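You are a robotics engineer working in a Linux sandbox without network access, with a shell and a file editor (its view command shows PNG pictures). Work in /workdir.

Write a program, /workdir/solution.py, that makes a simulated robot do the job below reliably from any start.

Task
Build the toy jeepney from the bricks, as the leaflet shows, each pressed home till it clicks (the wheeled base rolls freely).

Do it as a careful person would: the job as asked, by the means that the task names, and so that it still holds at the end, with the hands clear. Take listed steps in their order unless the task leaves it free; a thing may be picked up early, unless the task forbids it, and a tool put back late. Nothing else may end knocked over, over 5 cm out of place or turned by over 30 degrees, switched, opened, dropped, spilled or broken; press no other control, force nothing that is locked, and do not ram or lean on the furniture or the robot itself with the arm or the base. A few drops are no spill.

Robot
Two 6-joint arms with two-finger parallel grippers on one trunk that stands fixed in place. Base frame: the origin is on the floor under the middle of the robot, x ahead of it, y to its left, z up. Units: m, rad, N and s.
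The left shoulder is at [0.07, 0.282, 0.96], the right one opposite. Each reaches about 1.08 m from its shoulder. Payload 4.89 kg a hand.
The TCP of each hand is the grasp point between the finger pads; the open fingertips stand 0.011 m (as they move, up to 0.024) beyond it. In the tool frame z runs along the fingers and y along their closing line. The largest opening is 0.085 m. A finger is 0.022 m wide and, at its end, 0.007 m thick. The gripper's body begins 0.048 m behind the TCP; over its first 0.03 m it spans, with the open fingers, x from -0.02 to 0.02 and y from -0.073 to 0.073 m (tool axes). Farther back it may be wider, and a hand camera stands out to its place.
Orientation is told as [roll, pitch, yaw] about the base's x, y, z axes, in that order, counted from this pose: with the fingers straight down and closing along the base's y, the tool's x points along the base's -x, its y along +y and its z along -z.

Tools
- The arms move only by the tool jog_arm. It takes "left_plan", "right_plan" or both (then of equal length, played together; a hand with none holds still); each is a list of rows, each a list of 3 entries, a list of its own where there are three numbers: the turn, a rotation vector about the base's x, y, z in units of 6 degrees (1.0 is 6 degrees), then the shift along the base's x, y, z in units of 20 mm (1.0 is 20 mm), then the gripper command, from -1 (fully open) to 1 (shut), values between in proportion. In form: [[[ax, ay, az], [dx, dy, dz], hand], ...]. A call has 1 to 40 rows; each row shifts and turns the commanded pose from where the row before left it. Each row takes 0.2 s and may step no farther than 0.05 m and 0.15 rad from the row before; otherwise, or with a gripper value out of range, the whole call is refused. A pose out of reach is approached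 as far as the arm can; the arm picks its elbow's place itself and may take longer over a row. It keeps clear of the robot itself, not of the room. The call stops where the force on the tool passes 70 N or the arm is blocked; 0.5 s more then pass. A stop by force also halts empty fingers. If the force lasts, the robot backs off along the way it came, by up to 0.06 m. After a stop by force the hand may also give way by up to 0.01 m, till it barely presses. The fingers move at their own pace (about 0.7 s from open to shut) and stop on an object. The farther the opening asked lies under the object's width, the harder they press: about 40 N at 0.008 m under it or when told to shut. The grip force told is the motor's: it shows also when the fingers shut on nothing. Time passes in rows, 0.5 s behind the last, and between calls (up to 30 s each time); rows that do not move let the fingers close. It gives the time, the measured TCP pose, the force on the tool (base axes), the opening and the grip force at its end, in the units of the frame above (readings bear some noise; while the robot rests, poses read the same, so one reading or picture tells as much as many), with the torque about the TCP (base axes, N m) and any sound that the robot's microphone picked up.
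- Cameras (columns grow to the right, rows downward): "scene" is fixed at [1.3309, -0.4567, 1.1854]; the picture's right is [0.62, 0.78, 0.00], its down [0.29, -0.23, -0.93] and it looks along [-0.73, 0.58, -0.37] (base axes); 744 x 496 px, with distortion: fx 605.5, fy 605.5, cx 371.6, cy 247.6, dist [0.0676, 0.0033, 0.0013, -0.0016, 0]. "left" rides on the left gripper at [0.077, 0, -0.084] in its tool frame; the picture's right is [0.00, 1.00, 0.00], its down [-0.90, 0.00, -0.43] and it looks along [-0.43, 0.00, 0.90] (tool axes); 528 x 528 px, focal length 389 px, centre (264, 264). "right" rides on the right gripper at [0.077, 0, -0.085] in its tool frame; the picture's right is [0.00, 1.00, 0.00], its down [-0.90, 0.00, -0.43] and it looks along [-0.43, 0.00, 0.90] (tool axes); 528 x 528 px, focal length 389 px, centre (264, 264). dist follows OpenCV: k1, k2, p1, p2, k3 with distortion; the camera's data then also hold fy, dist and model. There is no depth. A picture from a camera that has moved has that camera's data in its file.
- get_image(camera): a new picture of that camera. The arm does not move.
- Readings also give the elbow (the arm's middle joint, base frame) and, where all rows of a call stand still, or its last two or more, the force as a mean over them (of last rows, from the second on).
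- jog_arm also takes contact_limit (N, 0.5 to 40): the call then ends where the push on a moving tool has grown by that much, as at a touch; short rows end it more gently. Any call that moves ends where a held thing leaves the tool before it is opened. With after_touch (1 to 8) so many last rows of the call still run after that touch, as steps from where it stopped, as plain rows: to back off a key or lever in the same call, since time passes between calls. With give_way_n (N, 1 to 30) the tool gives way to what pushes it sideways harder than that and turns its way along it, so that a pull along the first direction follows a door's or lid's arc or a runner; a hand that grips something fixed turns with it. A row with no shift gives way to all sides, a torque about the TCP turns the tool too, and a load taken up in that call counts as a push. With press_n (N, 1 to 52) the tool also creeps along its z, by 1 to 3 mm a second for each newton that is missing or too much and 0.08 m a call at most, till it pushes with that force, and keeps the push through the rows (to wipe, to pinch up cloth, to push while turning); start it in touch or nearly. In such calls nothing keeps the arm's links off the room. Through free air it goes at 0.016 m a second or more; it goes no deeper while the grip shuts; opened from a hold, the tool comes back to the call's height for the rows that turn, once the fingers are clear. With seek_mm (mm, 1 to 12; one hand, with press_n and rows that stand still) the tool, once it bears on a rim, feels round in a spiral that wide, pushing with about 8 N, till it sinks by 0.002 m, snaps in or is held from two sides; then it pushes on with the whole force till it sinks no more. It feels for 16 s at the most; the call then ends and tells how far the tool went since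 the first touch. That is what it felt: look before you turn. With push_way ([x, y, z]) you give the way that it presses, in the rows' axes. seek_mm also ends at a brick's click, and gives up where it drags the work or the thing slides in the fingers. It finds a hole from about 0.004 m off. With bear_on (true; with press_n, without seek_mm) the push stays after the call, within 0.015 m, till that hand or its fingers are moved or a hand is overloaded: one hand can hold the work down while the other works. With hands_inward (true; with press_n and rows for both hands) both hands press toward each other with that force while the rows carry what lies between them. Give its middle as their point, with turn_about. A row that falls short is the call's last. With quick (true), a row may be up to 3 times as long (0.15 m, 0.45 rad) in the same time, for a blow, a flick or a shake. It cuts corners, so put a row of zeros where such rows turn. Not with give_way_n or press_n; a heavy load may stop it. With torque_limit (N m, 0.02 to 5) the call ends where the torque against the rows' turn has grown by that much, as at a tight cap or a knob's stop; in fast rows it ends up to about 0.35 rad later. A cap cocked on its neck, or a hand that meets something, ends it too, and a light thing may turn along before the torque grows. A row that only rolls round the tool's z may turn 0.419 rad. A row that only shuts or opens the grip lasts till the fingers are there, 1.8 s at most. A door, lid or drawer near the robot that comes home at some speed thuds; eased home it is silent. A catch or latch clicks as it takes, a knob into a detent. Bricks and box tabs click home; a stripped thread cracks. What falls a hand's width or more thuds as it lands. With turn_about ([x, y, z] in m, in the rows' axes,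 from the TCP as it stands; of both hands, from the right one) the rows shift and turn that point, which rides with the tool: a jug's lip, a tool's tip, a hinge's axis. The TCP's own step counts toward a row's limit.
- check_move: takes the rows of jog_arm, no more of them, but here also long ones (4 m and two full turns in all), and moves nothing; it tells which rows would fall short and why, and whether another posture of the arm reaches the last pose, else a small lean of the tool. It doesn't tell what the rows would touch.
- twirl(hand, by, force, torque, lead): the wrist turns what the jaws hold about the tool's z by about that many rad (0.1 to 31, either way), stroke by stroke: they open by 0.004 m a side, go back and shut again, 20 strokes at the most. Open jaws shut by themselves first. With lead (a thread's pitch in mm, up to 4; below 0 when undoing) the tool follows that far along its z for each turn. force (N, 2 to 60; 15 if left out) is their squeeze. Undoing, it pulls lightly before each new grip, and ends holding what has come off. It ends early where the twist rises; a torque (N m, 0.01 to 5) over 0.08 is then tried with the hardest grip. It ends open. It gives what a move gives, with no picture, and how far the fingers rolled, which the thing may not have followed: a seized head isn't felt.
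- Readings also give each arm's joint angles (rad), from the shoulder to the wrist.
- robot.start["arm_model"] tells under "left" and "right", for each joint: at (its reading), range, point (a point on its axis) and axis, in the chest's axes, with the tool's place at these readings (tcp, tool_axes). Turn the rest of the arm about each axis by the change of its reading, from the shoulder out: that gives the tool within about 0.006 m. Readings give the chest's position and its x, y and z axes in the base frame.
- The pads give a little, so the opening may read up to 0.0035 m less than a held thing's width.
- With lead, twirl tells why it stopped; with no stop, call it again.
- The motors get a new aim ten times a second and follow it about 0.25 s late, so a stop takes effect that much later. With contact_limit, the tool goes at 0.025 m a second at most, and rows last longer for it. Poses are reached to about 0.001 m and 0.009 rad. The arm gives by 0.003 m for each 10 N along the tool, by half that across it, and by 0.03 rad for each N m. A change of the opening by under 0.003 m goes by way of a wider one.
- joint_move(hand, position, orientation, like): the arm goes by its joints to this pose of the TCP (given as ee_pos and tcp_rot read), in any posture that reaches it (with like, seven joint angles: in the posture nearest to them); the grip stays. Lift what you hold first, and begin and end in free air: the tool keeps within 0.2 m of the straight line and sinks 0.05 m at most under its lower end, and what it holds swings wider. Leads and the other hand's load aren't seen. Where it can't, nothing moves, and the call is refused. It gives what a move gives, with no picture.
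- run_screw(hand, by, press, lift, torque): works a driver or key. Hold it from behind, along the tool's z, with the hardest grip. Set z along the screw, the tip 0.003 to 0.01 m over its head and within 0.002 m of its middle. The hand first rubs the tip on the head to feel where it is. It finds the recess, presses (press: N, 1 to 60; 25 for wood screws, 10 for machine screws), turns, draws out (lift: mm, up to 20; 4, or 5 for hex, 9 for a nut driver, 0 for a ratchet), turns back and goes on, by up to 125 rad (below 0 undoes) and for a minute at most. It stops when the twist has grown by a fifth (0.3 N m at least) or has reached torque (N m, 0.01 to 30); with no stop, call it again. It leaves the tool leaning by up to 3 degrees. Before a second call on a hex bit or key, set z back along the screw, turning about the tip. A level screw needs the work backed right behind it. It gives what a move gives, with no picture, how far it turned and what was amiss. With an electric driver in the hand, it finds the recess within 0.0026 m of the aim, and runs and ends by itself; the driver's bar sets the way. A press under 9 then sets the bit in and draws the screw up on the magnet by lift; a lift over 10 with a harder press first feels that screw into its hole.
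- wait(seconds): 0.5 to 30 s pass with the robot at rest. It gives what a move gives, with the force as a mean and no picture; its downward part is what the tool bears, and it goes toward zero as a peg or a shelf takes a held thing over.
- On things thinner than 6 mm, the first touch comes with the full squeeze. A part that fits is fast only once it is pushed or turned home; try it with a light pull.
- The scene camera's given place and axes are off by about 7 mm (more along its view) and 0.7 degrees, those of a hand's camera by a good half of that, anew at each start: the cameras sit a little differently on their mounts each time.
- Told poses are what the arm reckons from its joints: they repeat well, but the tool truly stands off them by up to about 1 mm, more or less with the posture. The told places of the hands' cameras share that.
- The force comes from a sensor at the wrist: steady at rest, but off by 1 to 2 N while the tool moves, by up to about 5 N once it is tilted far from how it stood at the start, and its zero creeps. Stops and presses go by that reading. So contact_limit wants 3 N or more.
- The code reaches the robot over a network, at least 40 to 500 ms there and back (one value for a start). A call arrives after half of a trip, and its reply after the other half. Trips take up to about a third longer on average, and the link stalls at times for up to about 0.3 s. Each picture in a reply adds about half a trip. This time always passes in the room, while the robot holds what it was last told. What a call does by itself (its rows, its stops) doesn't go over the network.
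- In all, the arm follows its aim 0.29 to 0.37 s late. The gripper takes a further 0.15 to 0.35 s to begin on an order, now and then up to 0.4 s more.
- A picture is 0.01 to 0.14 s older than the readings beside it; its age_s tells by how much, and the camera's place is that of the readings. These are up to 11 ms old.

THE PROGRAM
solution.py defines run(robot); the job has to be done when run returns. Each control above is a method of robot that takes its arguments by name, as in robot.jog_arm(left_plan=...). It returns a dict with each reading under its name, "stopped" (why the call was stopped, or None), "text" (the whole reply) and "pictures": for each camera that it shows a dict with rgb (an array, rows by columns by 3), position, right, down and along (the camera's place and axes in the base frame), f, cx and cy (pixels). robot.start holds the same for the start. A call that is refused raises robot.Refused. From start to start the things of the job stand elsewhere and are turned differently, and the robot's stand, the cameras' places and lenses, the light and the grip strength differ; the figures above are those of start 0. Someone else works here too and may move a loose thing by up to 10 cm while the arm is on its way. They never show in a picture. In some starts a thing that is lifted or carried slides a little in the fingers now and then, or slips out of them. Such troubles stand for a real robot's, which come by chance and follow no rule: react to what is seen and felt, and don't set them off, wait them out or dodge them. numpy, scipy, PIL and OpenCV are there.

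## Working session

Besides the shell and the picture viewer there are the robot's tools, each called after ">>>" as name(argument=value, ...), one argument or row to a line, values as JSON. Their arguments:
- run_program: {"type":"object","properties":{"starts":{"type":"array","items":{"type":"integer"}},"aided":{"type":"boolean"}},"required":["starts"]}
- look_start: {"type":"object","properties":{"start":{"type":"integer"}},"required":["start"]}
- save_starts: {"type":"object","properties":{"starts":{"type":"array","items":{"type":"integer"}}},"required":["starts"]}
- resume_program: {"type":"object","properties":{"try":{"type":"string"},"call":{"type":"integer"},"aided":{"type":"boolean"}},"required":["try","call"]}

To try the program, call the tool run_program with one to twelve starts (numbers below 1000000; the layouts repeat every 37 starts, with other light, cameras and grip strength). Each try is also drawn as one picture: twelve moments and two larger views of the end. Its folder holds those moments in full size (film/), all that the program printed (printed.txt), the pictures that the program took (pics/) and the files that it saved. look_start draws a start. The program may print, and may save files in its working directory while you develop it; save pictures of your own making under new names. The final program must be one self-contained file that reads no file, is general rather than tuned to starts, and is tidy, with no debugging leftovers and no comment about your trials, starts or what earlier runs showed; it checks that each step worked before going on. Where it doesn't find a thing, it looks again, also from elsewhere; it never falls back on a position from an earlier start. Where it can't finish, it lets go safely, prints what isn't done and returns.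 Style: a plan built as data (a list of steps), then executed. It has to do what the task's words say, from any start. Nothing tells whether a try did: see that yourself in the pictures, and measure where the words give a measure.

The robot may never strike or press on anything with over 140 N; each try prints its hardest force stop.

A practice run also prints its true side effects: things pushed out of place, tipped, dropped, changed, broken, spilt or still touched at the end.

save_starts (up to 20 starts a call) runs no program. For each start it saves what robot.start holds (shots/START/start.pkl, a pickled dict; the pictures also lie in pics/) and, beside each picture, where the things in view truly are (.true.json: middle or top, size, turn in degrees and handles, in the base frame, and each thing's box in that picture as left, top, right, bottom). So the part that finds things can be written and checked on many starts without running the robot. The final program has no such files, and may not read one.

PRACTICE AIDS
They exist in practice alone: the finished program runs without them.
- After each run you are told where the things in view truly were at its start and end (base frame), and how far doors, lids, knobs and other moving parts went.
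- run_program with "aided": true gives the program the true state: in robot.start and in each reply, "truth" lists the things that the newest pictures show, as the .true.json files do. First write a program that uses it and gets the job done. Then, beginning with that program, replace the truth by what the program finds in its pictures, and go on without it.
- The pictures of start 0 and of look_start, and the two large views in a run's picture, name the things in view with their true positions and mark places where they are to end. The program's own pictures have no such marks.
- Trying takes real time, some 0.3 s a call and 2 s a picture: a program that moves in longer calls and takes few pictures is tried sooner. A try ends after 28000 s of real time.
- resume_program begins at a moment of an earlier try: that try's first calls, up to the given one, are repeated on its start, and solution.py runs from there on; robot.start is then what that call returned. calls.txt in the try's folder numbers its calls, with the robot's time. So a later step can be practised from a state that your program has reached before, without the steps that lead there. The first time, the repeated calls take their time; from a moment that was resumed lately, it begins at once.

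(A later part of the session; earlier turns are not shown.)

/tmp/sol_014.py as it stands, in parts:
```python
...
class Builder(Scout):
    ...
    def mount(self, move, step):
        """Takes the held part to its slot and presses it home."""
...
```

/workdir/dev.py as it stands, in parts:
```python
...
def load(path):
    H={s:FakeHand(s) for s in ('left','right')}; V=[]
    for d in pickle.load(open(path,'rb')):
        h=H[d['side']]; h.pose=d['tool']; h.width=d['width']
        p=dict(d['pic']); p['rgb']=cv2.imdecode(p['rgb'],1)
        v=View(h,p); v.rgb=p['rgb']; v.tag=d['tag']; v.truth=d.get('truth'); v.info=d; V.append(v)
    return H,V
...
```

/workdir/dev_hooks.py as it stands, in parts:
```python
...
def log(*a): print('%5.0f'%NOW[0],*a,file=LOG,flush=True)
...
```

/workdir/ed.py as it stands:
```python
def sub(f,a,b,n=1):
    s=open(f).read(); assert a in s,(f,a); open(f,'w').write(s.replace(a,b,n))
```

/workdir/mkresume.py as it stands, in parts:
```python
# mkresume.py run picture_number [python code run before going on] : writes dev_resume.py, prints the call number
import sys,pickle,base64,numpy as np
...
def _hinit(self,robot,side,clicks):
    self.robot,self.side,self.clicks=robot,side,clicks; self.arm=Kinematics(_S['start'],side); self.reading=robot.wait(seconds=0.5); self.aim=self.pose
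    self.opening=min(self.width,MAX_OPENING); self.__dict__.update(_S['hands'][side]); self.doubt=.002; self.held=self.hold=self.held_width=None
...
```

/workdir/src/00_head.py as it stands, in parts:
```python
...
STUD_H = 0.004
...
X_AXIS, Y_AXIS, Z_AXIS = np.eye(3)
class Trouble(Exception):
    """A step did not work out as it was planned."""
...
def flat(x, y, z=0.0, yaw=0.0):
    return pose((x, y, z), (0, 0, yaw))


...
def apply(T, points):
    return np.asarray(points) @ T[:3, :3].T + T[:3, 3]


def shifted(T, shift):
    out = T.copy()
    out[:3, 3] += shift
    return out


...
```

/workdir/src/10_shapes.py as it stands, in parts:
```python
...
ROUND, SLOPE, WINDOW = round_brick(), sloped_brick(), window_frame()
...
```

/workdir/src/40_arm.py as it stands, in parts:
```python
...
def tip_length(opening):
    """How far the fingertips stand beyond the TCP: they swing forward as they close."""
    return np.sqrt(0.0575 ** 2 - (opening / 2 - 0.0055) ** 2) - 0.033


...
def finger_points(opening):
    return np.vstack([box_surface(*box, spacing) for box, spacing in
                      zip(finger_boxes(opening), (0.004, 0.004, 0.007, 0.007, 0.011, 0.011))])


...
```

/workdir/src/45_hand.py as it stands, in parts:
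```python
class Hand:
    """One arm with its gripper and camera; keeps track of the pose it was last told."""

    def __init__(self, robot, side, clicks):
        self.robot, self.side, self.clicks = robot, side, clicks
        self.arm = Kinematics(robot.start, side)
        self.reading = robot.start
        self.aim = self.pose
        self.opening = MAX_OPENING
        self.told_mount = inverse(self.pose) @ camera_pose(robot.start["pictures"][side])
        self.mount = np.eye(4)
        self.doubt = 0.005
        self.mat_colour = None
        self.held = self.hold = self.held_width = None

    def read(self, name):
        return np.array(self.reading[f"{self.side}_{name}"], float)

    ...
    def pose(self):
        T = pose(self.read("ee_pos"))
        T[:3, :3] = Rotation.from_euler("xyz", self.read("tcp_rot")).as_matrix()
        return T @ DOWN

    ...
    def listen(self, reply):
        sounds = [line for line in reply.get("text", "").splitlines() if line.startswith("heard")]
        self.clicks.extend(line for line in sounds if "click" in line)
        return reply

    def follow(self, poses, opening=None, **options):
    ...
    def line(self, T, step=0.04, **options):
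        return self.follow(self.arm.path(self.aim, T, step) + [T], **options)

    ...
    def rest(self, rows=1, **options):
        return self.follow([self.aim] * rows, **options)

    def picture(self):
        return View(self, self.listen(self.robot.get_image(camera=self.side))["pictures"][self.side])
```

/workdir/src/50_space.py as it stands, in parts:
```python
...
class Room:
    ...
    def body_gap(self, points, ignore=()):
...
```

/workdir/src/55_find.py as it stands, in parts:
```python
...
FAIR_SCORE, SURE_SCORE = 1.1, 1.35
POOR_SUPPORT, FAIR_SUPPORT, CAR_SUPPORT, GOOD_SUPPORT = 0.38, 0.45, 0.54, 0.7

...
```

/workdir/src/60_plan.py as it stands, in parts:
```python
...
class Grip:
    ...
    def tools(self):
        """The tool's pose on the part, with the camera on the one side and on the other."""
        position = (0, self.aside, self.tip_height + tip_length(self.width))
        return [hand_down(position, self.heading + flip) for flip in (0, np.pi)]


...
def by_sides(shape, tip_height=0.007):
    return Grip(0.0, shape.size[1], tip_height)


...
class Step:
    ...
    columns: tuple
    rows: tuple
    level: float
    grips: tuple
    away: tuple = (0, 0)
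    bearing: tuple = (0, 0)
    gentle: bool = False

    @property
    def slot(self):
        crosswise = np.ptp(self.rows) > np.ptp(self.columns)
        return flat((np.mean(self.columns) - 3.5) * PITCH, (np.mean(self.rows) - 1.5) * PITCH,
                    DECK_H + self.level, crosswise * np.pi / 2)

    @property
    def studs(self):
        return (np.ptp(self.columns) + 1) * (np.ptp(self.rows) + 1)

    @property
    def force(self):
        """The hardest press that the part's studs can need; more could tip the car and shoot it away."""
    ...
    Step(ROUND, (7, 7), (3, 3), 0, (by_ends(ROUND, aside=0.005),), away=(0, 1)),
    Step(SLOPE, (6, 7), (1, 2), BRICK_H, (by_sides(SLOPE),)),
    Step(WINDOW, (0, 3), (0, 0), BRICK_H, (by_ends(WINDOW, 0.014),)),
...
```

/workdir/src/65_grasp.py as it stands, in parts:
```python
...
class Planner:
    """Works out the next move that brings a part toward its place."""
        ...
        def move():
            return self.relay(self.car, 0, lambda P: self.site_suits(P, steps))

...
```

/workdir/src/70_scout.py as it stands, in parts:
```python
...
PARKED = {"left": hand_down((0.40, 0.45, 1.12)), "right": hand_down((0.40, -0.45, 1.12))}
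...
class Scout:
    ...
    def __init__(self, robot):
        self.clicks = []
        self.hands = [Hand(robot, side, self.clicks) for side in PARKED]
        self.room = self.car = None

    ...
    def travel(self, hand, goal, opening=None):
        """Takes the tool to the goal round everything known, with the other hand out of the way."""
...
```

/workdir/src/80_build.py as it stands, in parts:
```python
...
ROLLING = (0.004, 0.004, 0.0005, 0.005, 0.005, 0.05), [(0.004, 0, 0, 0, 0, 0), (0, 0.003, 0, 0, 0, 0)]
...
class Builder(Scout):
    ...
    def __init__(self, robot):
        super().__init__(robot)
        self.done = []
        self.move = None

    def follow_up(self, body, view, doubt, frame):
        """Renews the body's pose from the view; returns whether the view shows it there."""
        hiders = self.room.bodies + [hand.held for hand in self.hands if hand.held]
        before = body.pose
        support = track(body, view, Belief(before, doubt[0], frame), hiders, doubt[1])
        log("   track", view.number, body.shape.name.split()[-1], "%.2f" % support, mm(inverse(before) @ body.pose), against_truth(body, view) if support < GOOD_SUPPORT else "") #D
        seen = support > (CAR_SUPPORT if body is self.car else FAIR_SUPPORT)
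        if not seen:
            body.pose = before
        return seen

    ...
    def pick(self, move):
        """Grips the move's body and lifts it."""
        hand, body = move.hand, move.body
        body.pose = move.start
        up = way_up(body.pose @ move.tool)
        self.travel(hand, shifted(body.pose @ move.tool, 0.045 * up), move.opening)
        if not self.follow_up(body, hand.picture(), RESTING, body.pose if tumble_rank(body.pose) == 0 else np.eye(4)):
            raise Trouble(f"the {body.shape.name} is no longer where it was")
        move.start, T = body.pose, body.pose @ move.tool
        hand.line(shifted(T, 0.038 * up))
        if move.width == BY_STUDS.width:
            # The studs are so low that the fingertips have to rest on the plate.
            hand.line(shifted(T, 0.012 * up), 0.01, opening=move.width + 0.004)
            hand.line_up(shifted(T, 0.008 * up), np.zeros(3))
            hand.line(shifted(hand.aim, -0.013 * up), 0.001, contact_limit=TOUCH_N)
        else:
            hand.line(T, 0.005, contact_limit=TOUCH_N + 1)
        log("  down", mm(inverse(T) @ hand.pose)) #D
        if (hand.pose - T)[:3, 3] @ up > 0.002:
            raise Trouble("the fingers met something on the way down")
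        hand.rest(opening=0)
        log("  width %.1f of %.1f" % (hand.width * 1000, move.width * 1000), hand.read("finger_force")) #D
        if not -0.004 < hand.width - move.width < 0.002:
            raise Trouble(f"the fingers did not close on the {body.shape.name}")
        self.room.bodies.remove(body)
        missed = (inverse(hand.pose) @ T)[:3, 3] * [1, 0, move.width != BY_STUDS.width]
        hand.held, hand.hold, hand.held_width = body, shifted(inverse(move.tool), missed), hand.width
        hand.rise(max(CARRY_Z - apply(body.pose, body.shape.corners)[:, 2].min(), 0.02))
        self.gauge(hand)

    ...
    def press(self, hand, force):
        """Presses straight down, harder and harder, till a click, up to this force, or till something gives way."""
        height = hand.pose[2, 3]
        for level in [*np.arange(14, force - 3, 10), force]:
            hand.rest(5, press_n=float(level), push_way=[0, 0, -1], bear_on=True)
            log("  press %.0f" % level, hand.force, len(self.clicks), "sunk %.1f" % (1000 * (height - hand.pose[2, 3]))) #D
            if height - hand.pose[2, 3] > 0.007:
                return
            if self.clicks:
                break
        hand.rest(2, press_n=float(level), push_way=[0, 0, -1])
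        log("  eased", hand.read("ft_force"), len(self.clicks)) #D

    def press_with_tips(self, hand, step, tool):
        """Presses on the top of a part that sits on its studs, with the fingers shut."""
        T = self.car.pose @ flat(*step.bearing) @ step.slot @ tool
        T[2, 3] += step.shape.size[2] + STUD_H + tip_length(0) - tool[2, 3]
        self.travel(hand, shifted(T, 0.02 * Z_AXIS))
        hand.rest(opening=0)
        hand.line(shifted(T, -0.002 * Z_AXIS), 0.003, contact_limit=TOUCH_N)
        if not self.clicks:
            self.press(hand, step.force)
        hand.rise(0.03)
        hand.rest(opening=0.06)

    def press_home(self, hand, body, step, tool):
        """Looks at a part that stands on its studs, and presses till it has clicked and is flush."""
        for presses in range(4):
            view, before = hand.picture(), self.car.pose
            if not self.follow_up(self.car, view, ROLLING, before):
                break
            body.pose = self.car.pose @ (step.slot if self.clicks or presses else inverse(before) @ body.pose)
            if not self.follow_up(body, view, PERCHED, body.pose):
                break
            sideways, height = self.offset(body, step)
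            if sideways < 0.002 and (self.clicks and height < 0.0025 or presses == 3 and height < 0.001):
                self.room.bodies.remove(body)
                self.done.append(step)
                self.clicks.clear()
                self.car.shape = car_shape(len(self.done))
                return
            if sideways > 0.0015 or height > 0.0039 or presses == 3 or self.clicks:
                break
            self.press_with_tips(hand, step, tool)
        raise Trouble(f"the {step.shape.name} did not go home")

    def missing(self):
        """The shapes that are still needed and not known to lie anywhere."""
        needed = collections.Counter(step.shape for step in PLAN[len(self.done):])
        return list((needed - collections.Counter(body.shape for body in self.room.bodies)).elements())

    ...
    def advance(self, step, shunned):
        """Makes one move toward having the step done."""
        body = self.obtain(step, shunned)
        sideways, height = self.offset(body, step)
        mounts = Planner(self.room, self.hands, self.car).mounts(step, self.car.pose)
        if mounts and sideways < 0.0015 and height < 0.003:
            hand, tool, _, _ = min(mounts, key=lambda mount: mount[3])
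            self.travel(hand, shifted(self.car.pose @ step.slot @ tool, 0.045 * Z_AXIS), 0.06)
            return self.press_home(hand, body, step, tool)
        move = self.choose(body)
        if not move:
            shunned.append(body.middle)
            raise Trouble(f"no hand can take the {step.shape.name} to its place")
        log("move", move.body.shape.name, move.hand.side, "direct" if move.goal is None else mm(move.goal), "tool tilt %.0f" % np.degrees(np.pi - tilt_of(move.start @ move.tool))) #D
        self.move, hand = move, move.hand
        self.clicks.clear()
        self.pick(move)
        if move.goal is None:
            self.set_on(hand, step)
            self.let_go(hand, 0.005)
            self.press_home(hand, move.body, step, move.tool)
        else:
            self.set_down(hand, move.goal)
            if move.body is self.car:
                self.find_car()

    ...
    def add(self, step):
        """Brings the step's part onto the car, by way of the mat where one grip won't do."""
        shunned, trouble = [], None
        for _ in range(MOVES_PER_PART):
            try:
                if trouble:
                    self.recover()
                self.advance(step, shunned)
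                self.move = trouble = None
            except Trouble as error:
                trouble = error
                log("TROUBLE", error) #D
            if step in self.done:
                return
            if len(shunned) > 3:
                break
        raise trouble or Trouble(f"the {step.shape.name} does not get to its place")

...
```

View /workdir/runs/022_start27/film.png

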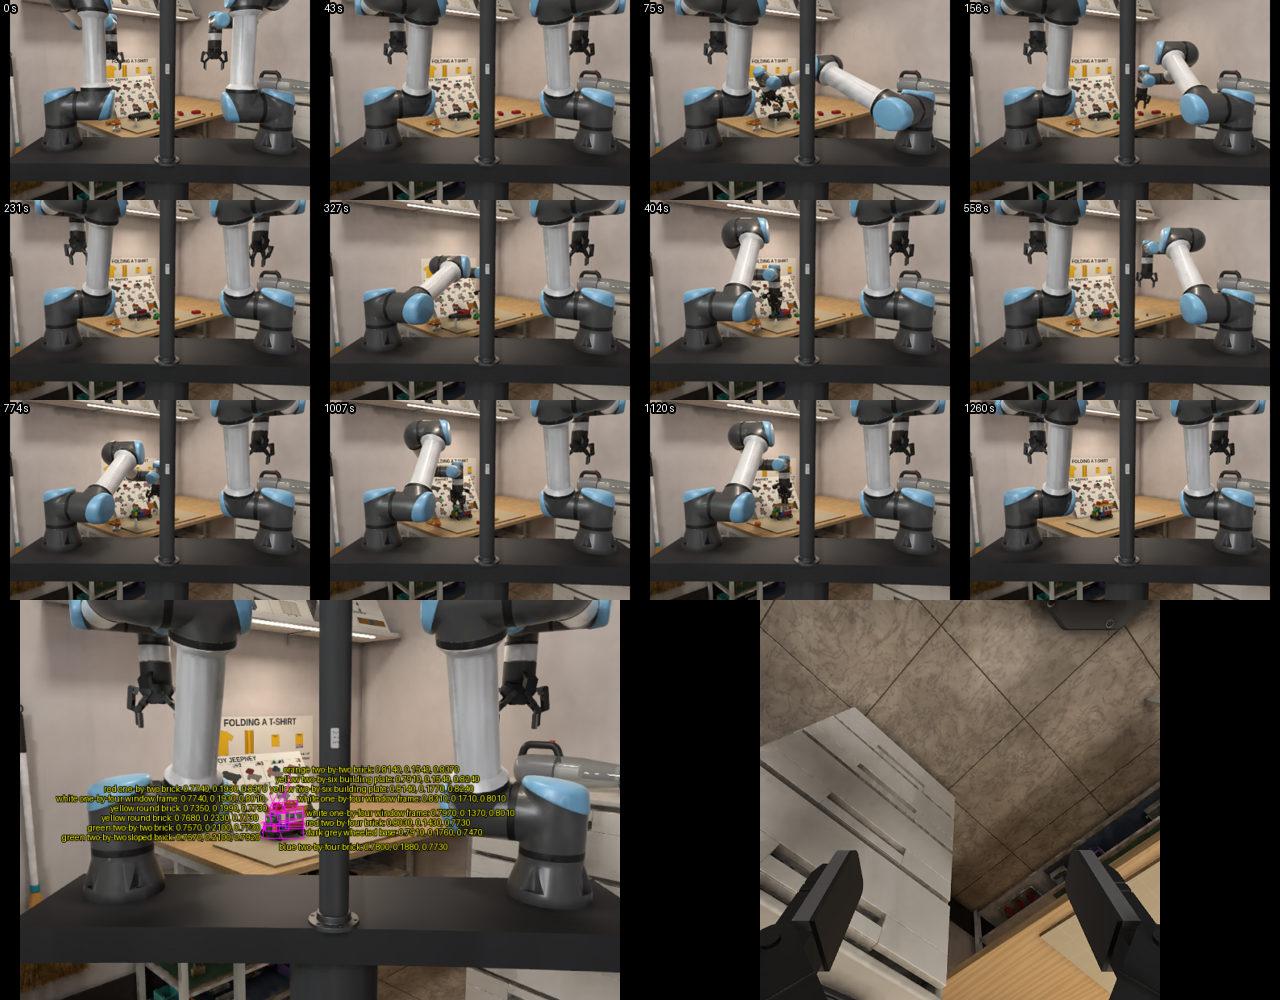

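```bash
cd /workdir && awk '$1>=985 && $1<=1140' runs/022_start0/log.txt | cut -c1-150; echo; awk '$1>=465 && $1<=545' runs/022_start27/log.txt | cut -c1-150
```

```text
  996 inspect 151 yellow two-by-six plate [1.7, 1.7] err [ 0.1 -0.1  0.2] tilt 0
  996   offset [-89.2 126.4 -89.5  -0.1   0.1  49. ] side 167.8 high -89.5
  996 move yellow two-by-six plate left direct tool tilt 0
 1004    track 152 plate 0.76 [ 0.1 -0.2  0.1 -0.  -0.   0. ] 
 1012   lined up [-0.08, -0.4, -0.0] tol 0.43
 1014     > stopped in row 11 (left hand): touch w 29.3
 1014   down [ 0.5  0.4  0.3  0.1 -0.3  0.3]
 1016   width 25.2 of 25.2 40.0
 1018    track 153 plate 0.72 [ 0.3  0.1 -0.3 -0.  -0.4  0.2] 
 1021    track 154 plate 0.70 [ 0.   0.   0.1 -0.  -0.   0. ] err [0.4 0.3 0.3] tilt 0
 1021    track 154 jeepney 0.67 [ 0.1 -0.1  0.3 -0.  -0.1  0.2] err [ 0.6 -0.5 -0.2] tilt 0
 1021   offset [-0.3 -0.6 19.4  0.  -0.1  0.3] side 0.8 high 19.4
 1030    track 155 plate 0.69 [ 0. -0.  0. -0. -0. -0.] err [-0.3 -0.2 -0.1] tilt 0
 1030    track 155 jeepney 0.68 [ 0.2 -0.1  0.2 -0.1 -0.  -0.1] err [ 0.7 -0.3  0. ] tilt 0
 1030   offset [-0.2  0.2  6.8  0.2  0.1 -0.1] side 0.3 high 6.8
 1041   lined up [0.35, -0.05, 0.0] tol 0.46
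 1042     > stopped in row 6 (left hand): touch w 25.2
 1042    track 156 plate 0.69 [-0. -0. -0. -0.  0. -0.] err [0.2 0.6 0.4] tilt 0
 1042    track 156 jeepney 0.68 [ 0.2 -0.   0.   0.   0.   0. ] err [ 0.8 -0.1  0.1] tilt 0
 1042   offset [-0.5 -0.3  4.3  0.1  0.1 -0.2] side 0.5 high 4.3
 1051   press 14 [-2.6  1.5 11.8] 0 sunk 0.1
 1052     > heard: click w 25.2
 1052   press 24 [-5.5  2.4 22.2] 1 sunk 0.0
 1054   eased [-5.2  1.4 23.2] 1
 1058    track 157 jeepney 0.68 [ 0.1 -0.   0.1 -0.  -0.  -0.1] err [-0.1 -0.   0.2] tilt 0
 1058    track 157 plate 0.72 [-0.5 -0.8  4.1 -0.1  0.   0.5] 
 1058   offset [-0.5 -0.8  4.1 -0.1  0.   0.5] side 1.2 high 4.1
 1058 TROUBLE the yellow two-by-six plate did not go home
 1074 inspect 159 jeepney [1.59, 1.59] err [-0.3 -0.4 -0.5] tilt 0
 1088 inspect 161 yellow two-by-six plate [1.74, 1.74] err [-0.2  0.3  0.3] tilt 0
 1088   offset [-0.4 -0.9  4.7  0.3 -0.2  0.5] side 1.3 high 4.7
 1088 move yellow two-by-six plate left direct tool tilt 0
 1090    track 162 plate 0.75 [ 0.1 -0.2  0.1  0.  -0.   0.1] 
 1094   lined up [0.07, -0.23, -0.0] tol 0.28
 1098     > stopped in row 12 (left hand): touch w 29.3
 1098   down [-0.1 -0.8  0.8  0.1 -0.1 -0.1]
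 1099   width 25.2 of 25.2 38.9
 1100    track 163 plate 0.76 [ 0.2  0.1  0.   0.1 -0.2  0.1] 
 1107    track 164 plate 0.69 [-0.   0.1 -0.   0.1 -0.1  0. ] err [-0.5 -0.   0.7] tilt 0
 1107    track 164 jeepney 0.66 [ 0.1  0.   0.4 -0.  -0.1  0. ] err [-0.3 -0.3 -0.1] tilt 0
 1107   offset [-0.7 -0.7 18.7  0.3  0.   0.3] side 1.0 high 18.7
 1114    track 165 plate 0.70 [-0.  -0.  -0.1  0.   0.1 -0. ] err [-0.2 -0.3  0.6] tilt 0
 1114    track 165 jeepney 0.70 [-0.1 -0.2  0.2 -0.  -0.  -0. ] err [-0.2 -0.5  0.1] tilt 0
 1114   offset [ 0.1 -0.6  6.4  0.3  0.1  0.4] side 0.9 high 6.4
 1123   lined up [0.42, 0.07, 0.0] tol 0.43
 1125     > stopped in row 5 (left hand): touch w 25.2
 1125    track 166 plate 0.70 [-0. -0. -0. -0.  0. -0.] err [ 0.2 -0.1  0.6] tilt 0
 1125    track 166 jeepney 0.69 [ 0.5 -0.   0.2 -0.  -0.   0. ] err [ 0.  -0.   0.4] tilt 0
 1125   offset [-0.3 -0.   4.2  0.3  0.2  0.4] side 0.4 high 4.2
 1131   press 14 [-2.5  0.7 11.1] 0 sunk 1.8
 1133     > heard: click w 25.2
 1133   press 24 [-4.8  1.9 20. ] 1 sunk 4.5
 1134   eased [-6.2  2.  23.6] 1
 1138    track 167 jeepney 0.68 [-0.4 -0.3 -0.1  0.   0.   0.1] err [0.2 0.5 0.2] tilt 0
 1138    track 167 plate 0.73 [ 0.1  0.   0.   0.  -0.   0.1] 
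 1138   offset [ 0.1  0.   0.   0.  -0.   0.1] side 0.1 high 0.0
 1138 STEP 11 yellow two-by-six plate

  467 inspect 69 yellow round brick [1.55, 1.55] err [ 0.7 -0.6 -0.5] tilt 90
  467   offset [-259.6  229.7  -24.5    4.5  -90.     4.5] side 259.6 high -24.5
  467 move yellow round brick right [ 790.7 -113.   729.     0.    -0.   140.6] tool tilt 32
  472    track 70 brick 0.76 [-0.  -1.  -0.5 -0.2  0.  -0. ] 
  476   down [ 0.6 -0.1 -0.3  0.2  0.1 -0.2]
  478   width 15.6 of 15.5 39.7
  480    track 71 brick 0.80 [ 3.3 -0.6  2.1  0.1  0.1 -0. ] 
  480    track 71 brick 0.80 [ 3.2 -0.6  1.9  0.1  0.3 -0. ] 
  484    track 72 brick 0.78 [-0.2 -0.1 -0.1  0.1  0.1 -0. ] 
  489     > stopped in row 12 (right hand): touch w 15.6
  489   set down [ 2.1 -0.2 -0.9  0.3  0.   0.2]
  500 inspect 74 yellow round brick [1.41, 1.41] err [ 0.7  0.6 -0.5] tilt 0
  505 inspect 75 yellow round brick [1.33, 1.32] err [-0.2 -0.1 -0.6] tilt 0
  505   offset [-270.1  230.3  -32.     0.1   -0.  -136.2] side 270.1 high -32.0
  505 move yellow round brick left direct tool tilt 0
  515    track 76 brick 0.04 [ 0.1  0.   0.  -0.   0.  -0. ] err [-69.2  23.8  -0.6] tilt 0
  515 TROUBLE the yellow round brick is no longer where it was
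  526 inspect 78 jeepney [1.8, 1.8] err [-0.1 -0.3 -0.3] tilt 0
  545 inspect 80 yellow two-by-six plate [0.03, 0.05] err [-67.7  23.2  -0.5] tilt 0
  545 seek yellow round brick [ 0.8 -0.1  0.7]
```

```bash
cd /workdir && python3 - <<'E'
import pickle
D=pickle.load(open('runs/022_start0/data.pkl','rb'))
for n in list(range(95,112,2))+list(range(128,168,1)):
    T=D[n]['truth'] or []
    print(n,D[n]['done'],D[n]['held'],[(t['name'].split()[0][:2],t['centre'][2],t['tilt'],t['foot_top_z']) for t in T if 'size' in t and ('window' in t['name']) and t['centre'][2]>.76])
E
grep -c click runs/022_*/log.txt; awk '$1>=836 && $1<=880' runs/022_start0/log.txt | cut -c1-150
```

```text
95 7 white window frame [('wh', 0.803, 0, [0.781, 0.824])]
97 7 white window frame [('wh', 0.809, 0, [0.787, 0.83])]
99 7 None [('wh', 0.801, 0, [0.78, 0.823])]
101 8 None [('wh', 0.801, 0, [0.78, 0.823])]
103 8 None [('wh', 0.801, 0, [0.78, 0.823])]
105 8 white window frame [('wh', 0.801, 0, [0.78, 0.823]), ('wh', 0.86, 0, [0.839, 0.881])]
107 8 white window frame [('wh', 0.801, 0, [0.78, 0.823]), ('wh', 0.805, 1, [0.783, 0.826])]
109 9 None [('wh', 0.801, 0, [0.78, 0.823]), ('wh', 0.802, 1, [0.78, 0.823])]
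111 9 None [('wh', 0.801, 0, [0.78, 0.823]), ('wh', 0.802, 1, [0.78, 0.823])]
128 10 None [('wh', 0.802, 0, [0.78, 0.823]), ('wh', 0.801, 0, [0.78, 0.823]), ('wh', 0.802, 1, [0.78, 0.823])]
129 10 None [('wh', 0.802, 0, [0.78, 0.823]), ('wh', 0.801, 0, [0.78, 0.823]), ('wh', 0.802, 1, [0.78, 0.823])]
130 10 None [('wh', 0.802, 0, [0.78, 0.823]), ('wh', 0.801, 0, [0.78, 0.823]), ('wh', 0.802, 1, [0.78, 0.823])]
131 10 None [('wh', 0.802, 0, [0.78, 0.823]), ('wh', 0.801, 0, [0.78, 0.823]), ('wh', 0.802, 1, [0.78, 0.823])]
132 10 None [('wh', 0.802, 0, [0.78, 0.823]), ('wh', 0.801, 0, [0.78, 0.823]), ('wh', 0.802, 1, [0.78, 0.823])]
133 10 None [('wh', 0.802, 0, [0.78, 0.823]), ('wh', 0.801, 0, [0.78, 0.823]), ('wh', 0.802, 1, [0.78, 0.823])]
134 10 None [('wh', 0.802, 0, [0.78, 0.823]), ('wh', 0.801, 0, [0.78, 0.823]), ('wh', 0.802, 1, [0.78, 0.823])]
135 10 None [('wh', 0.802, 0, [0.78, 0.823]), ('wh', 0.801, 0, [0.78, 0.823]), ('wh', 0.802, 1, [0.78, 0.823])]
136 10 jeepney [('wh', 0.853, 0, [0.832, 0.874]), ('wh', 0.853, 2, [0.832, 0.875]), ('wh', 0.853, 2, [0.832, 0.875])]
137 10 jeepney [('wh', 0.853, 0, [0.831, 0.874]), ('wh', 0.853, 2, [0.831, 0.875]), ('wh', 0.853, 2, [0.831, 0.875])]
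138 10 None [('wh', 0.802, 0, [0.78, 0.823]), ('wh', 0.802, 2, [0.78, 0.823]), ('wh', 0.802, 2, [0.78, 0.823])]
139 10 None [('wh', 0.802, 0, [0.78, 0.823]), ('wh', 0.802, 2, [0.78, 0.823]), ('wh', 0.802, 2, [0.78, 0.823])]
140 10 None [('wh', 0.802, 0, [0.78, 0.823]), ('wh', 0.802, 2, [0.78, 0.823]), ('wh', 0.802, 2, [0.78, 0.823])]
141 10 None [('wh', 0.802, 0, [0.78, 0.823]), ('wh', 0.802, 2, [0.78, 0.823]), ('wh', 0.802, 2, [0.78, 0.823])]
142 10 None [('wh', 0.802, 0, [0.78, 0.823]), ('wh', 0.802, 2, [0.78, 0.823]), ('wh', 0.802, 2, [0.78, 0.823])]
143 10 yellow two-by-six plate [('wh', 0.802, 0, [0.78, 0.823]), ('wh', 0.802, 2, [0.78, 0.823]), ('wh', 0.802, 2, [0.78, 0.823])]
144 10 yellow two-by-six plate [('wh', 0.802, 0, [0.78, 0.823]), ('wh', 0.802, 2, [0.78, 0.823]), ('wh', 0.802, 2, [0.78, 0.823])]
145 10 None [('wh', 0.802, 0, [0.78, 0.823]), ('wh', 0.802, 2, [0.78, 0.823]), ('wh', 0.802, 2, [0.78, 0.823])]
146 10 None [('wh', 0.802, 0, [0.78, 0.823]), ('wh', 0.802, 2, [0.78, 0.823]), ('wh', 0.802, 2, [0.78, 0.823])]
147 10 None [('wh', 0.802, 0, [0.78, 0.823]), ('wh', 0.802, 2, [0.78, 0.823]), ('wh', 0.802, 2, [0.78, 0.823])]
148 10 yellow two-by-six plate [('wh', 0.802, 0, [0.78, 0.823]), ('wh', 0.802, 2, [0.78, 0.823]), ('wh', 0.802, 1, [0.78, 0.823])]
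149 10 yellow two-by-six plate [('wh', 0.802, 0, [0.78, 0.823]), ('wh', 0.802, 2, [0.78, 0.823]), ('wh', 0.802, 1, [0.78, 0.823])]
150 10 None [('wh', 0.802, 0, [0.78, 0.823]), ('wh', 0.802, 2, [0.78, 0.823]), ('wh', 0.802, 1, [0.78, 0.823])]
151 10 None [('wh', 0.802, 0, [0.78, 0.823]), ('wh', 0.802, 2, [0.78, 0.823]), ('wh', 0.802, 1, [0.78, 0.823])]
152 10 None [('wh', 0.802, 0, [0.78, 0.823]), ('wh', 0.802, 2, [0.78, 0.823]), ('wh', 0.802, 1, [0.78, 0.823])]
153 10 yellow two-by-six plate [('wh', 0.802, 0, [0.78, 0.823]), ('wh', 0.802, 2, [0.78, 0.823]), ('wh', 0.802, 1, [0.78, 0.823])]
154 10 yellow two-by-six plate [('wh', 0.802, 0, [0.78, 0.823]), ('wh', 0.802, 2, [0.78, 0.823]), ('wh', 0.802, 1, [0.78, 0.823])]
155 10 yellow two-by-six plate [('wh', 0.802, 0, [0.78, 0.823]), ('wh', 0.802, 2, [0.78, 0.823]), ('wh', 0.802, 1, [0.78, 0.823])]
156 10 yellow two-by-six plate [('wh', 0.802, 0, [0.78, 0.823]), ('wh', 0.802, 2, [0.78, 0.823]), ('wh', 0.802, 1, [0.78, 0.823])]
157 10 None [('wh', 0.802, 0, [0.78, 0.823]), ('wh', 0.802, 1, [0.78, 0.823]), ('wh', 0.802, 1, [0.78, 0.823])]
158 10 None [('wh', 0.802, 0, [0.78, 0.823]), ('wh', 0.802, 1, [0.78, 0.823]), ('wh', 0.802, 1, [0.78, 0.823])]
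159 10 None [('wh', 0.802, 0, [0.78, 0.823]), ('wh', 0.802, 1, [0.78, 0.823]), ('wh', 0.802, 1, [0.78, 0.823])]
160 10 None [('wh', 0.802, 0, [0.78, 0.823]), ('wh', 0.802, 1, [0.78, 0.823]), ('wh', 0.802, 1, [0.78, 0.823])]
161 10 None [('wh', 0.802, 0, [0.78, 0.823]), ('wh', 0.802, 1, [0.78, 0.823]), ('wh', 0.802, 1, [0.78, 0.823])]
162 10 None [('wh', 0.802, 0, [0.78, 0.823]), ('wh', 0.802, 1, [0.78, 0.823]), ('wh', 0.802, 1, [0.78, 0.823])]
163 10 yellow two-by-six plate [('wh', 0.802, 0, [0.78, 0.823]), ('wh', 0.802, 1, [0.78, 0.823]), ('wh', 0.802, 1, [0.78, 0.823])]
164 10 yellow two-by-six plate [('wh', 0.802, 0, [0.78, 0.823]), ('wh', 0.802, 1, [0.78, 0.823]), ('wh', 0.802, 1, [0.78, 0.823])]
165 10 yellow two-by-six plate [('wh', 0.802, 0, [0.78, 0.823]), ('wh', 0.802, 1, [0.78, 0.823]), ('wh', 0.802, 1, [0.78, 0.823])]
166 10 yellow two-by-six plate [('wh', 0.802, 0, [0.78, 0.823]), ('wh', 0.802, 0, [0.78, 0.823]), ('wh', 0.802, 1, [0.78, 0.823])]
167 10 None [('wh', 0.802, 0, [0.78, 0.823]), ('wh', 0.802, 0, [0.78, 0.823]), ('wh', 0.802, 1, [0.78, 0.823])]
runs/022_start0/log.txt:15
runs/022_start17/log.txt:14
runs/022_start22/log.txt:14
runs/022_start27/log.txt:14
runs/022_start28/log.txt:14
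runs/022_start34/log.txt:14
  836 inspect 134 jeepney [1.66, 1.66] err [-0.2 -0.2 -0.2] tilt 0
  836 move jeepney right [721.4 191.9 728.8   0.    0.   69.5] tool tilt 0
  856    track 135 jeepney 0.70 [-0.3  0.1  0.2 -0.2  0.1 -0.1] 
  860   down [ 0.2 -0.6 -0.4  0.1  0.  -0.1]
  862     > heard: pop w 63.5
  862   width 63.5 of 63.5 39.0
  864    track 136 jeepney 0.56 [ 0.   0.1  0.   0.2 -0.1  0.1] err [ 0.5  0.2 -0.4] tilt 0
  869    track 137 jeepney 0.54 [ 0.1  0.1  0.   0.1 -0.1  0. ] err [0.4 0.1 0.2] tilt 0
  877     > stopped in row 12 (right hand): touch w 63.5
  877   set down [-0.2 -0.1 -0.7 -0.2  0.2  0.1]
```

```bash
cd /workdir && grep -l "pop" runs/*/log.txt; grep -h "heard" runs/*/log.txt | sed -E 's/.*heard: ([a-z ,]*).*/\1/' | sort | uniq -c; python3 - <<'E'
exec(open('ed.py').read())
f='src/45_hand.py'
sub(f,"""    def __init__(self, robot, side, clicks):
        self.robot, self.side, self.clicks = robot, side, clicks
""","""    def __init__(self, robot, side, sounds):
        self.robot, self.side, self.sounds = robot, side, sounds
""")
sub(f,"""        sounds = [line for line in reply.get("text", "").splitlines() if line.startswith("heard")]
        self.clicks.extend(line for line in sounds if "click" in line)
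        return reply
""","""        for line in reply.get("text", "").splitlines():
            if line.startswith("heard"):
                self.sounds.update({sound: line.count(sound) for sound in ("click", "pop")})
        return reply
""")
f='src/70_scout.py'
sub(f,"""        self.clicks = []
        self.hands = [Hand(robot, side, self.clicks) for side in PARKED]
""","""        self.sounds = collections.Counter()
        self.hands = [Hand(robot, side, self.sounds) for side in PARKED]
""")
f='src/80_build.py'
s=open(f).read()
s=s.replace("self.clicks.clear()",'self.sounds["click"] = 0').replace("len(self.clicks)",'self.sounds["click"]').replace("self.clicks","self.clicked")
open(f,'w').write(s)
sub(f,'''    def follow_up(self''','''    @property
    def clicked(self):
        return self.sounds["click"] > 0

    def follow_up(self''')
sub(f,"seen = support > (CAR_SUPPORT if body is self.car else FAIR_SUPPORT)","seen = support > (CAR_SUPPORT if body is self.car and body in self.room.bodies else FAIR_SUPPORT)")
sub(f,"""        hand.rest(opening=0)
        log("  width""","""        # A full squeeze would lever the car's windows off their studs.
        hand.rest(opening=move.width - 0.003 if body is self.car and self.done else 0)
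        log("  width""")
sub(f,'''        T = self.car.pose @ flat(*step.bearing) @ step.slot @ tool
        T[2, 3] += step.shape.size[2] + STUD_H + tip_length(0) - tool[2, 3]
        self.travel(''','''        T = self.car.pose @ step.tips_on_top(tool)
        self.travel(''')
sub(f,'''    def missing(self):''','''    def hover_over(self, step):
        """Takes a hand to over the step's place, ready to look and press; returns the hand and its tool pose."""
        mounts = Planner(self.room, self.hands, self.car).mounts(step, self.car.pose)
        if not mounts:
            raise Trouble(f"no hand reaches the place of the {step.shape.name}")
        hand, tool, _, _ = min(mounts, key=lambda mount: mount[3])
        self.travel(hand, shifted(self.car.pose @ step.slot @ tool, 0.045 * Z_AXIS), 0.06)
        return hand, tool

    def mend(self):
        """A pop tells of a part that has come loose: presses on the uppermost parts till each pop has had its click."""
        for step in reversed(self.done):
            tips = apply(self.car.pose @ step.tips_on_top(step.grips[0].tools()[0]), finger_points(0))
            if self.sounds["pop"] > 0 and step.shape is not ROUND and self.room.body_gap(tips + 0.003 * Z_AXIS) > 0:
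                hand, tool = self.hover_over(step)
                if not self.follow_up(self.car, hand.picture(), ROLLING, self.car.pose):
                    raise Trouble("the car is no longer where it was")
                self.sounds["click"] = 0
                self.press_with_tips(hand, step, tool)
                self.sounds["pop"] -= self.sounds.pop("click")
        self.sounds["pop"] = 0

    def missing(self):''')
sub(f,'''        mounts = Planner(self.room, self.hands, self.car).mounts(step, self.car.pose)
        if mounts and sideways < 0.0015 and height < 0.003:
            hand, tool, _, _ = min(mounts, key=lambda mount: mount[3])
            self.travel(hand, shifted(self.car.pose @ step.slot @ tool, 0.045 * Z_AXIS), 0.06)
            return self.press_home(hand, body, step, tool)
''','''        if sideways < 0.0015 and height < 0.003:
            hand, tool = self.hover_over(step)
            return self.press_home(hand, body, step, tool)
''')
sub(f,'''                self.advance(step, shunned)
                self.move = trouble = None
''','''                if step not in self.done:
                    self.advance(step, shunned)
                self.move = trouble = None
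                self.mend()
''')
sub(f,"            if step in self.done:\n","            if step in self.done and not trouble:\n")
f='src/60_plan.py'
sub(f,'''    @property
    def studs(self):''','''    def tips_on_top(self, tool):
        """The tool's pose on the car with its shut fingers on the studs of this part."""
        T = flat(*self.bearing) @ self.slot @ tool
        return shifted(T, (self.shape.size[2] + STUD_H + tip_length(0) - tool[2, 3]) * Z_AXIS)

    @property
    def studs(self):''')
sub(f,"(by_sides(SLOPE),)),","(by_sides(SLOPE),), bearing=(-0.006, 0)),")
sub('src/55_find.py',"= 0.38, 0.45,","= 0.35, 0.45,")
sub('mkresume.py',"self.robot,self.side,self.clicks=robot,side,clicks","self.robot,self.side,self.sounds=robot,side,clicks")
E
grep -n "clicks\|clicked" src/*.py | cut -c1-140; grep -h "heard" runs/02*/log.txt | sed -E 's/^ *[0-9]+ +> //; s/\|.*//; s/ w [0-9.]+//' | sort | uniq -c
```

```text
runs/014_start2/log.txt
runs/022_start0/log.txt
runs/022_start34/log.txt
      2 click
     10 click 
    185 click w 
      3 pop w 
      1 thud 
      1 thud w 
src/00_head.py:5:and pressed until it clicks.  All lengths are in metres, all poses are 4x4
src/80_build.py:26:    def clicked(self):
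src/80_build.py:141:            if self.clicked:
src/80_build.py:146:                if self.clicked:
src/80_build.py:167:            if self.clicked:
src/80_build.py:178:        if not self.clicked:
src/80_build.py:184:        """Looks at a part that stands on its studs, and presses till it has clicked and is flush."""
src/80_build.py:189:            body.pose = self.car.pose @ (step.slot if self.clicked or presses else inverse(before) @ body.pose)
src/80_build.py:193:            if sideways < 0.002 and (self.clicked and height < 0.0025 or presses == 3 and height < 0.001):
src/80_build.py:199:            if sideways > 0.0015 or height > 0.0039 or presses == 3 or self.clicked:
src/80_build.py:288:        if hand.held and self.clicked:
     86 heard: click
      1 heard: click 
      2 heard: pop
      1 heard: thud 
```

```bash
cd /workdir && grep -B12 -A16 "pop" runs/022_start34/log.txt | cut -c1-150; python3 - <<'E'
import pickle
D=pickle.load(open('runs/022_start34/data.pkl','rb'))
T=D[-1]['truth']
for n in range(len(D)-4,len(D)):
  print([(t['name'].split()[0][:2]+t['name'].split()[-1][:2],t['tilt'],t['foot_top_z'][0]) for t in D[n]['truth'] if 'size' in t])
E
```

```text
 1124    track 177 jeepney 0.69 [-0.4 -0.2 -0.  -0.   0.   0. ] err [ 0.5 -0.9  0.5] tilt 0
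 1124   offset [-0.1  0.   3.3  0.3  0.2  0.1] side 0.1 high 3.3
 1132   press 14 [-0.6 -1.4 12.6] 0 sunk 0.1
 1134   press 18 [-0.4 -1.3 17. ] 0 sunk 0.1
 1135   eased [-0.8 -1.6 19. ] 0
 1135    track 178 brick 0.61 [-0.  -0.1 -0.1 -0.  -0.  -0. ] err [-0.3  0.4 -0.7] tilt 0
 1135    track 178 jeepney 0.69 [-1.2 -0.   0.2  0.   0.1 -0. ] err [ 0.3 -0.7  0.7] tilt 0
 1135   offset [-0.1 -0.   3.2  0.5  0.2  0.1] side 0.1 high 3.2
 1143     > heard: click w 31.7
 1143    track 179 brick 0.61 [-0.  -0.1 -0.   0.1  0.   0. ] err [-0.5 -0.4 -0.5] tilt 0
 1143    track 179 jeepney 0.69 [ 0.2  0.2 -0.2  0.1 -0.  -0. ] err [ 0.1 -0.7  0.5] tilt 0
 1143   offset [-0.1 -0.2 -0.4  0.4  0.2  0.1] side 0.2 high -0.4
 1150     > heard: pop w 31.7
 1154   lined up [0.11, -0.33, 0.0] tol 0.43
 1156     > stopped in row 9 (left hand): touch w 31.7
 1159    track 180 jeepney 0.69 [-0.3  0.3  0.2 -0.2 -0.  -0. ] err [ 0.1 -0.2  0.7] tilt 0
 1159    track 180 brick 0.67 [-0.  -0.3 -0.1 -0.7 -0.2  0. ] err [-0.6 -0.1 -0.1] tilt 0
 1159   offset [-0.  -0.3 -0.1 -0.7 -0.2  0. ] side 0.3 high -0.1
 1180 final [0.59, 0.63, 0.62, 0.61, 0.42, 0.66, 0.62, 0.67, 0.67, 0.7, 0.7, 0.72, 0.7, 0.68, 0.68]
[('daba', 0, 0.729), ('rebr', 0, 0.761), ('rebr', 0, 0.761), ('blbr', 0, 0.761), ('grbr', 0, 0.761), ('yebr', 1, 0.761), ('yebr', 1, 0.761), ('grbr', 0, 0.78), ('whfr', 0, 0.78), ('whfr', 0, 0.78), ('whfr', 0, 0.78), ('yepl', 0, 0.819), ('yepl', 0, 0.819), ('orbr', 0, 0.825), ('rebr', 0, 0.825)]
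[('daba', 0, 0.729), ('rebr', 0, 0.761), ('rebr', 0, 0.761), ('blbr', 0, 0.761), ('grbr', 0, 0.761), ('yebr', 1, 0.761), ('yebr', 1, 0.761), ('grbr', 0, 0.78), ('whfr', 0, 0.78), ('whfr', 0, 0.78), ('whfr', 0, 0.78), ('yepl', 0, 0.819), ('yepl', 0, 0.819), ('orbr', 0, 0.825), ('rebr', 0, 0.825)]
[('daba', 0, 0.729), ('rebr', 0, 0.761), ('rebr', 0, 0.761), ('blbr', 0, 0.761), ('grbr', 0, 0.761), ('yebr', 1, 0.761), ('yebr', 1, 0.761), ('grbr', 0, 0.78), ('whfr', 0, 0.78), ('whfr', 0, 0.78), ('whfr', 0, 0.78), ('yepl', 0, 0.819), ('yepl', 0, 0.819), ('orbr', 0, 0.825), ('rebr', 0, 0.825)]
[('daba', 0, 0.729), ('rebr', 0, 0.761), ('rebr', 0, 0.761), ('blbr', 0, 0.761), ('grbr', 0, 0.761), ('yebr', 1, 0.761), ('yebr', 1, 0.761), ('grbr', 0, 0.78), ('whfr', 0, 0.78), ('whfr', 0, 0.78), ('whfr', 0, 0.78), ('yepl', 0, 0.819), ('yepl', 0, 0.819), ('orbr', 0, 0.825), ('rebr', 0, 0.825)]
```

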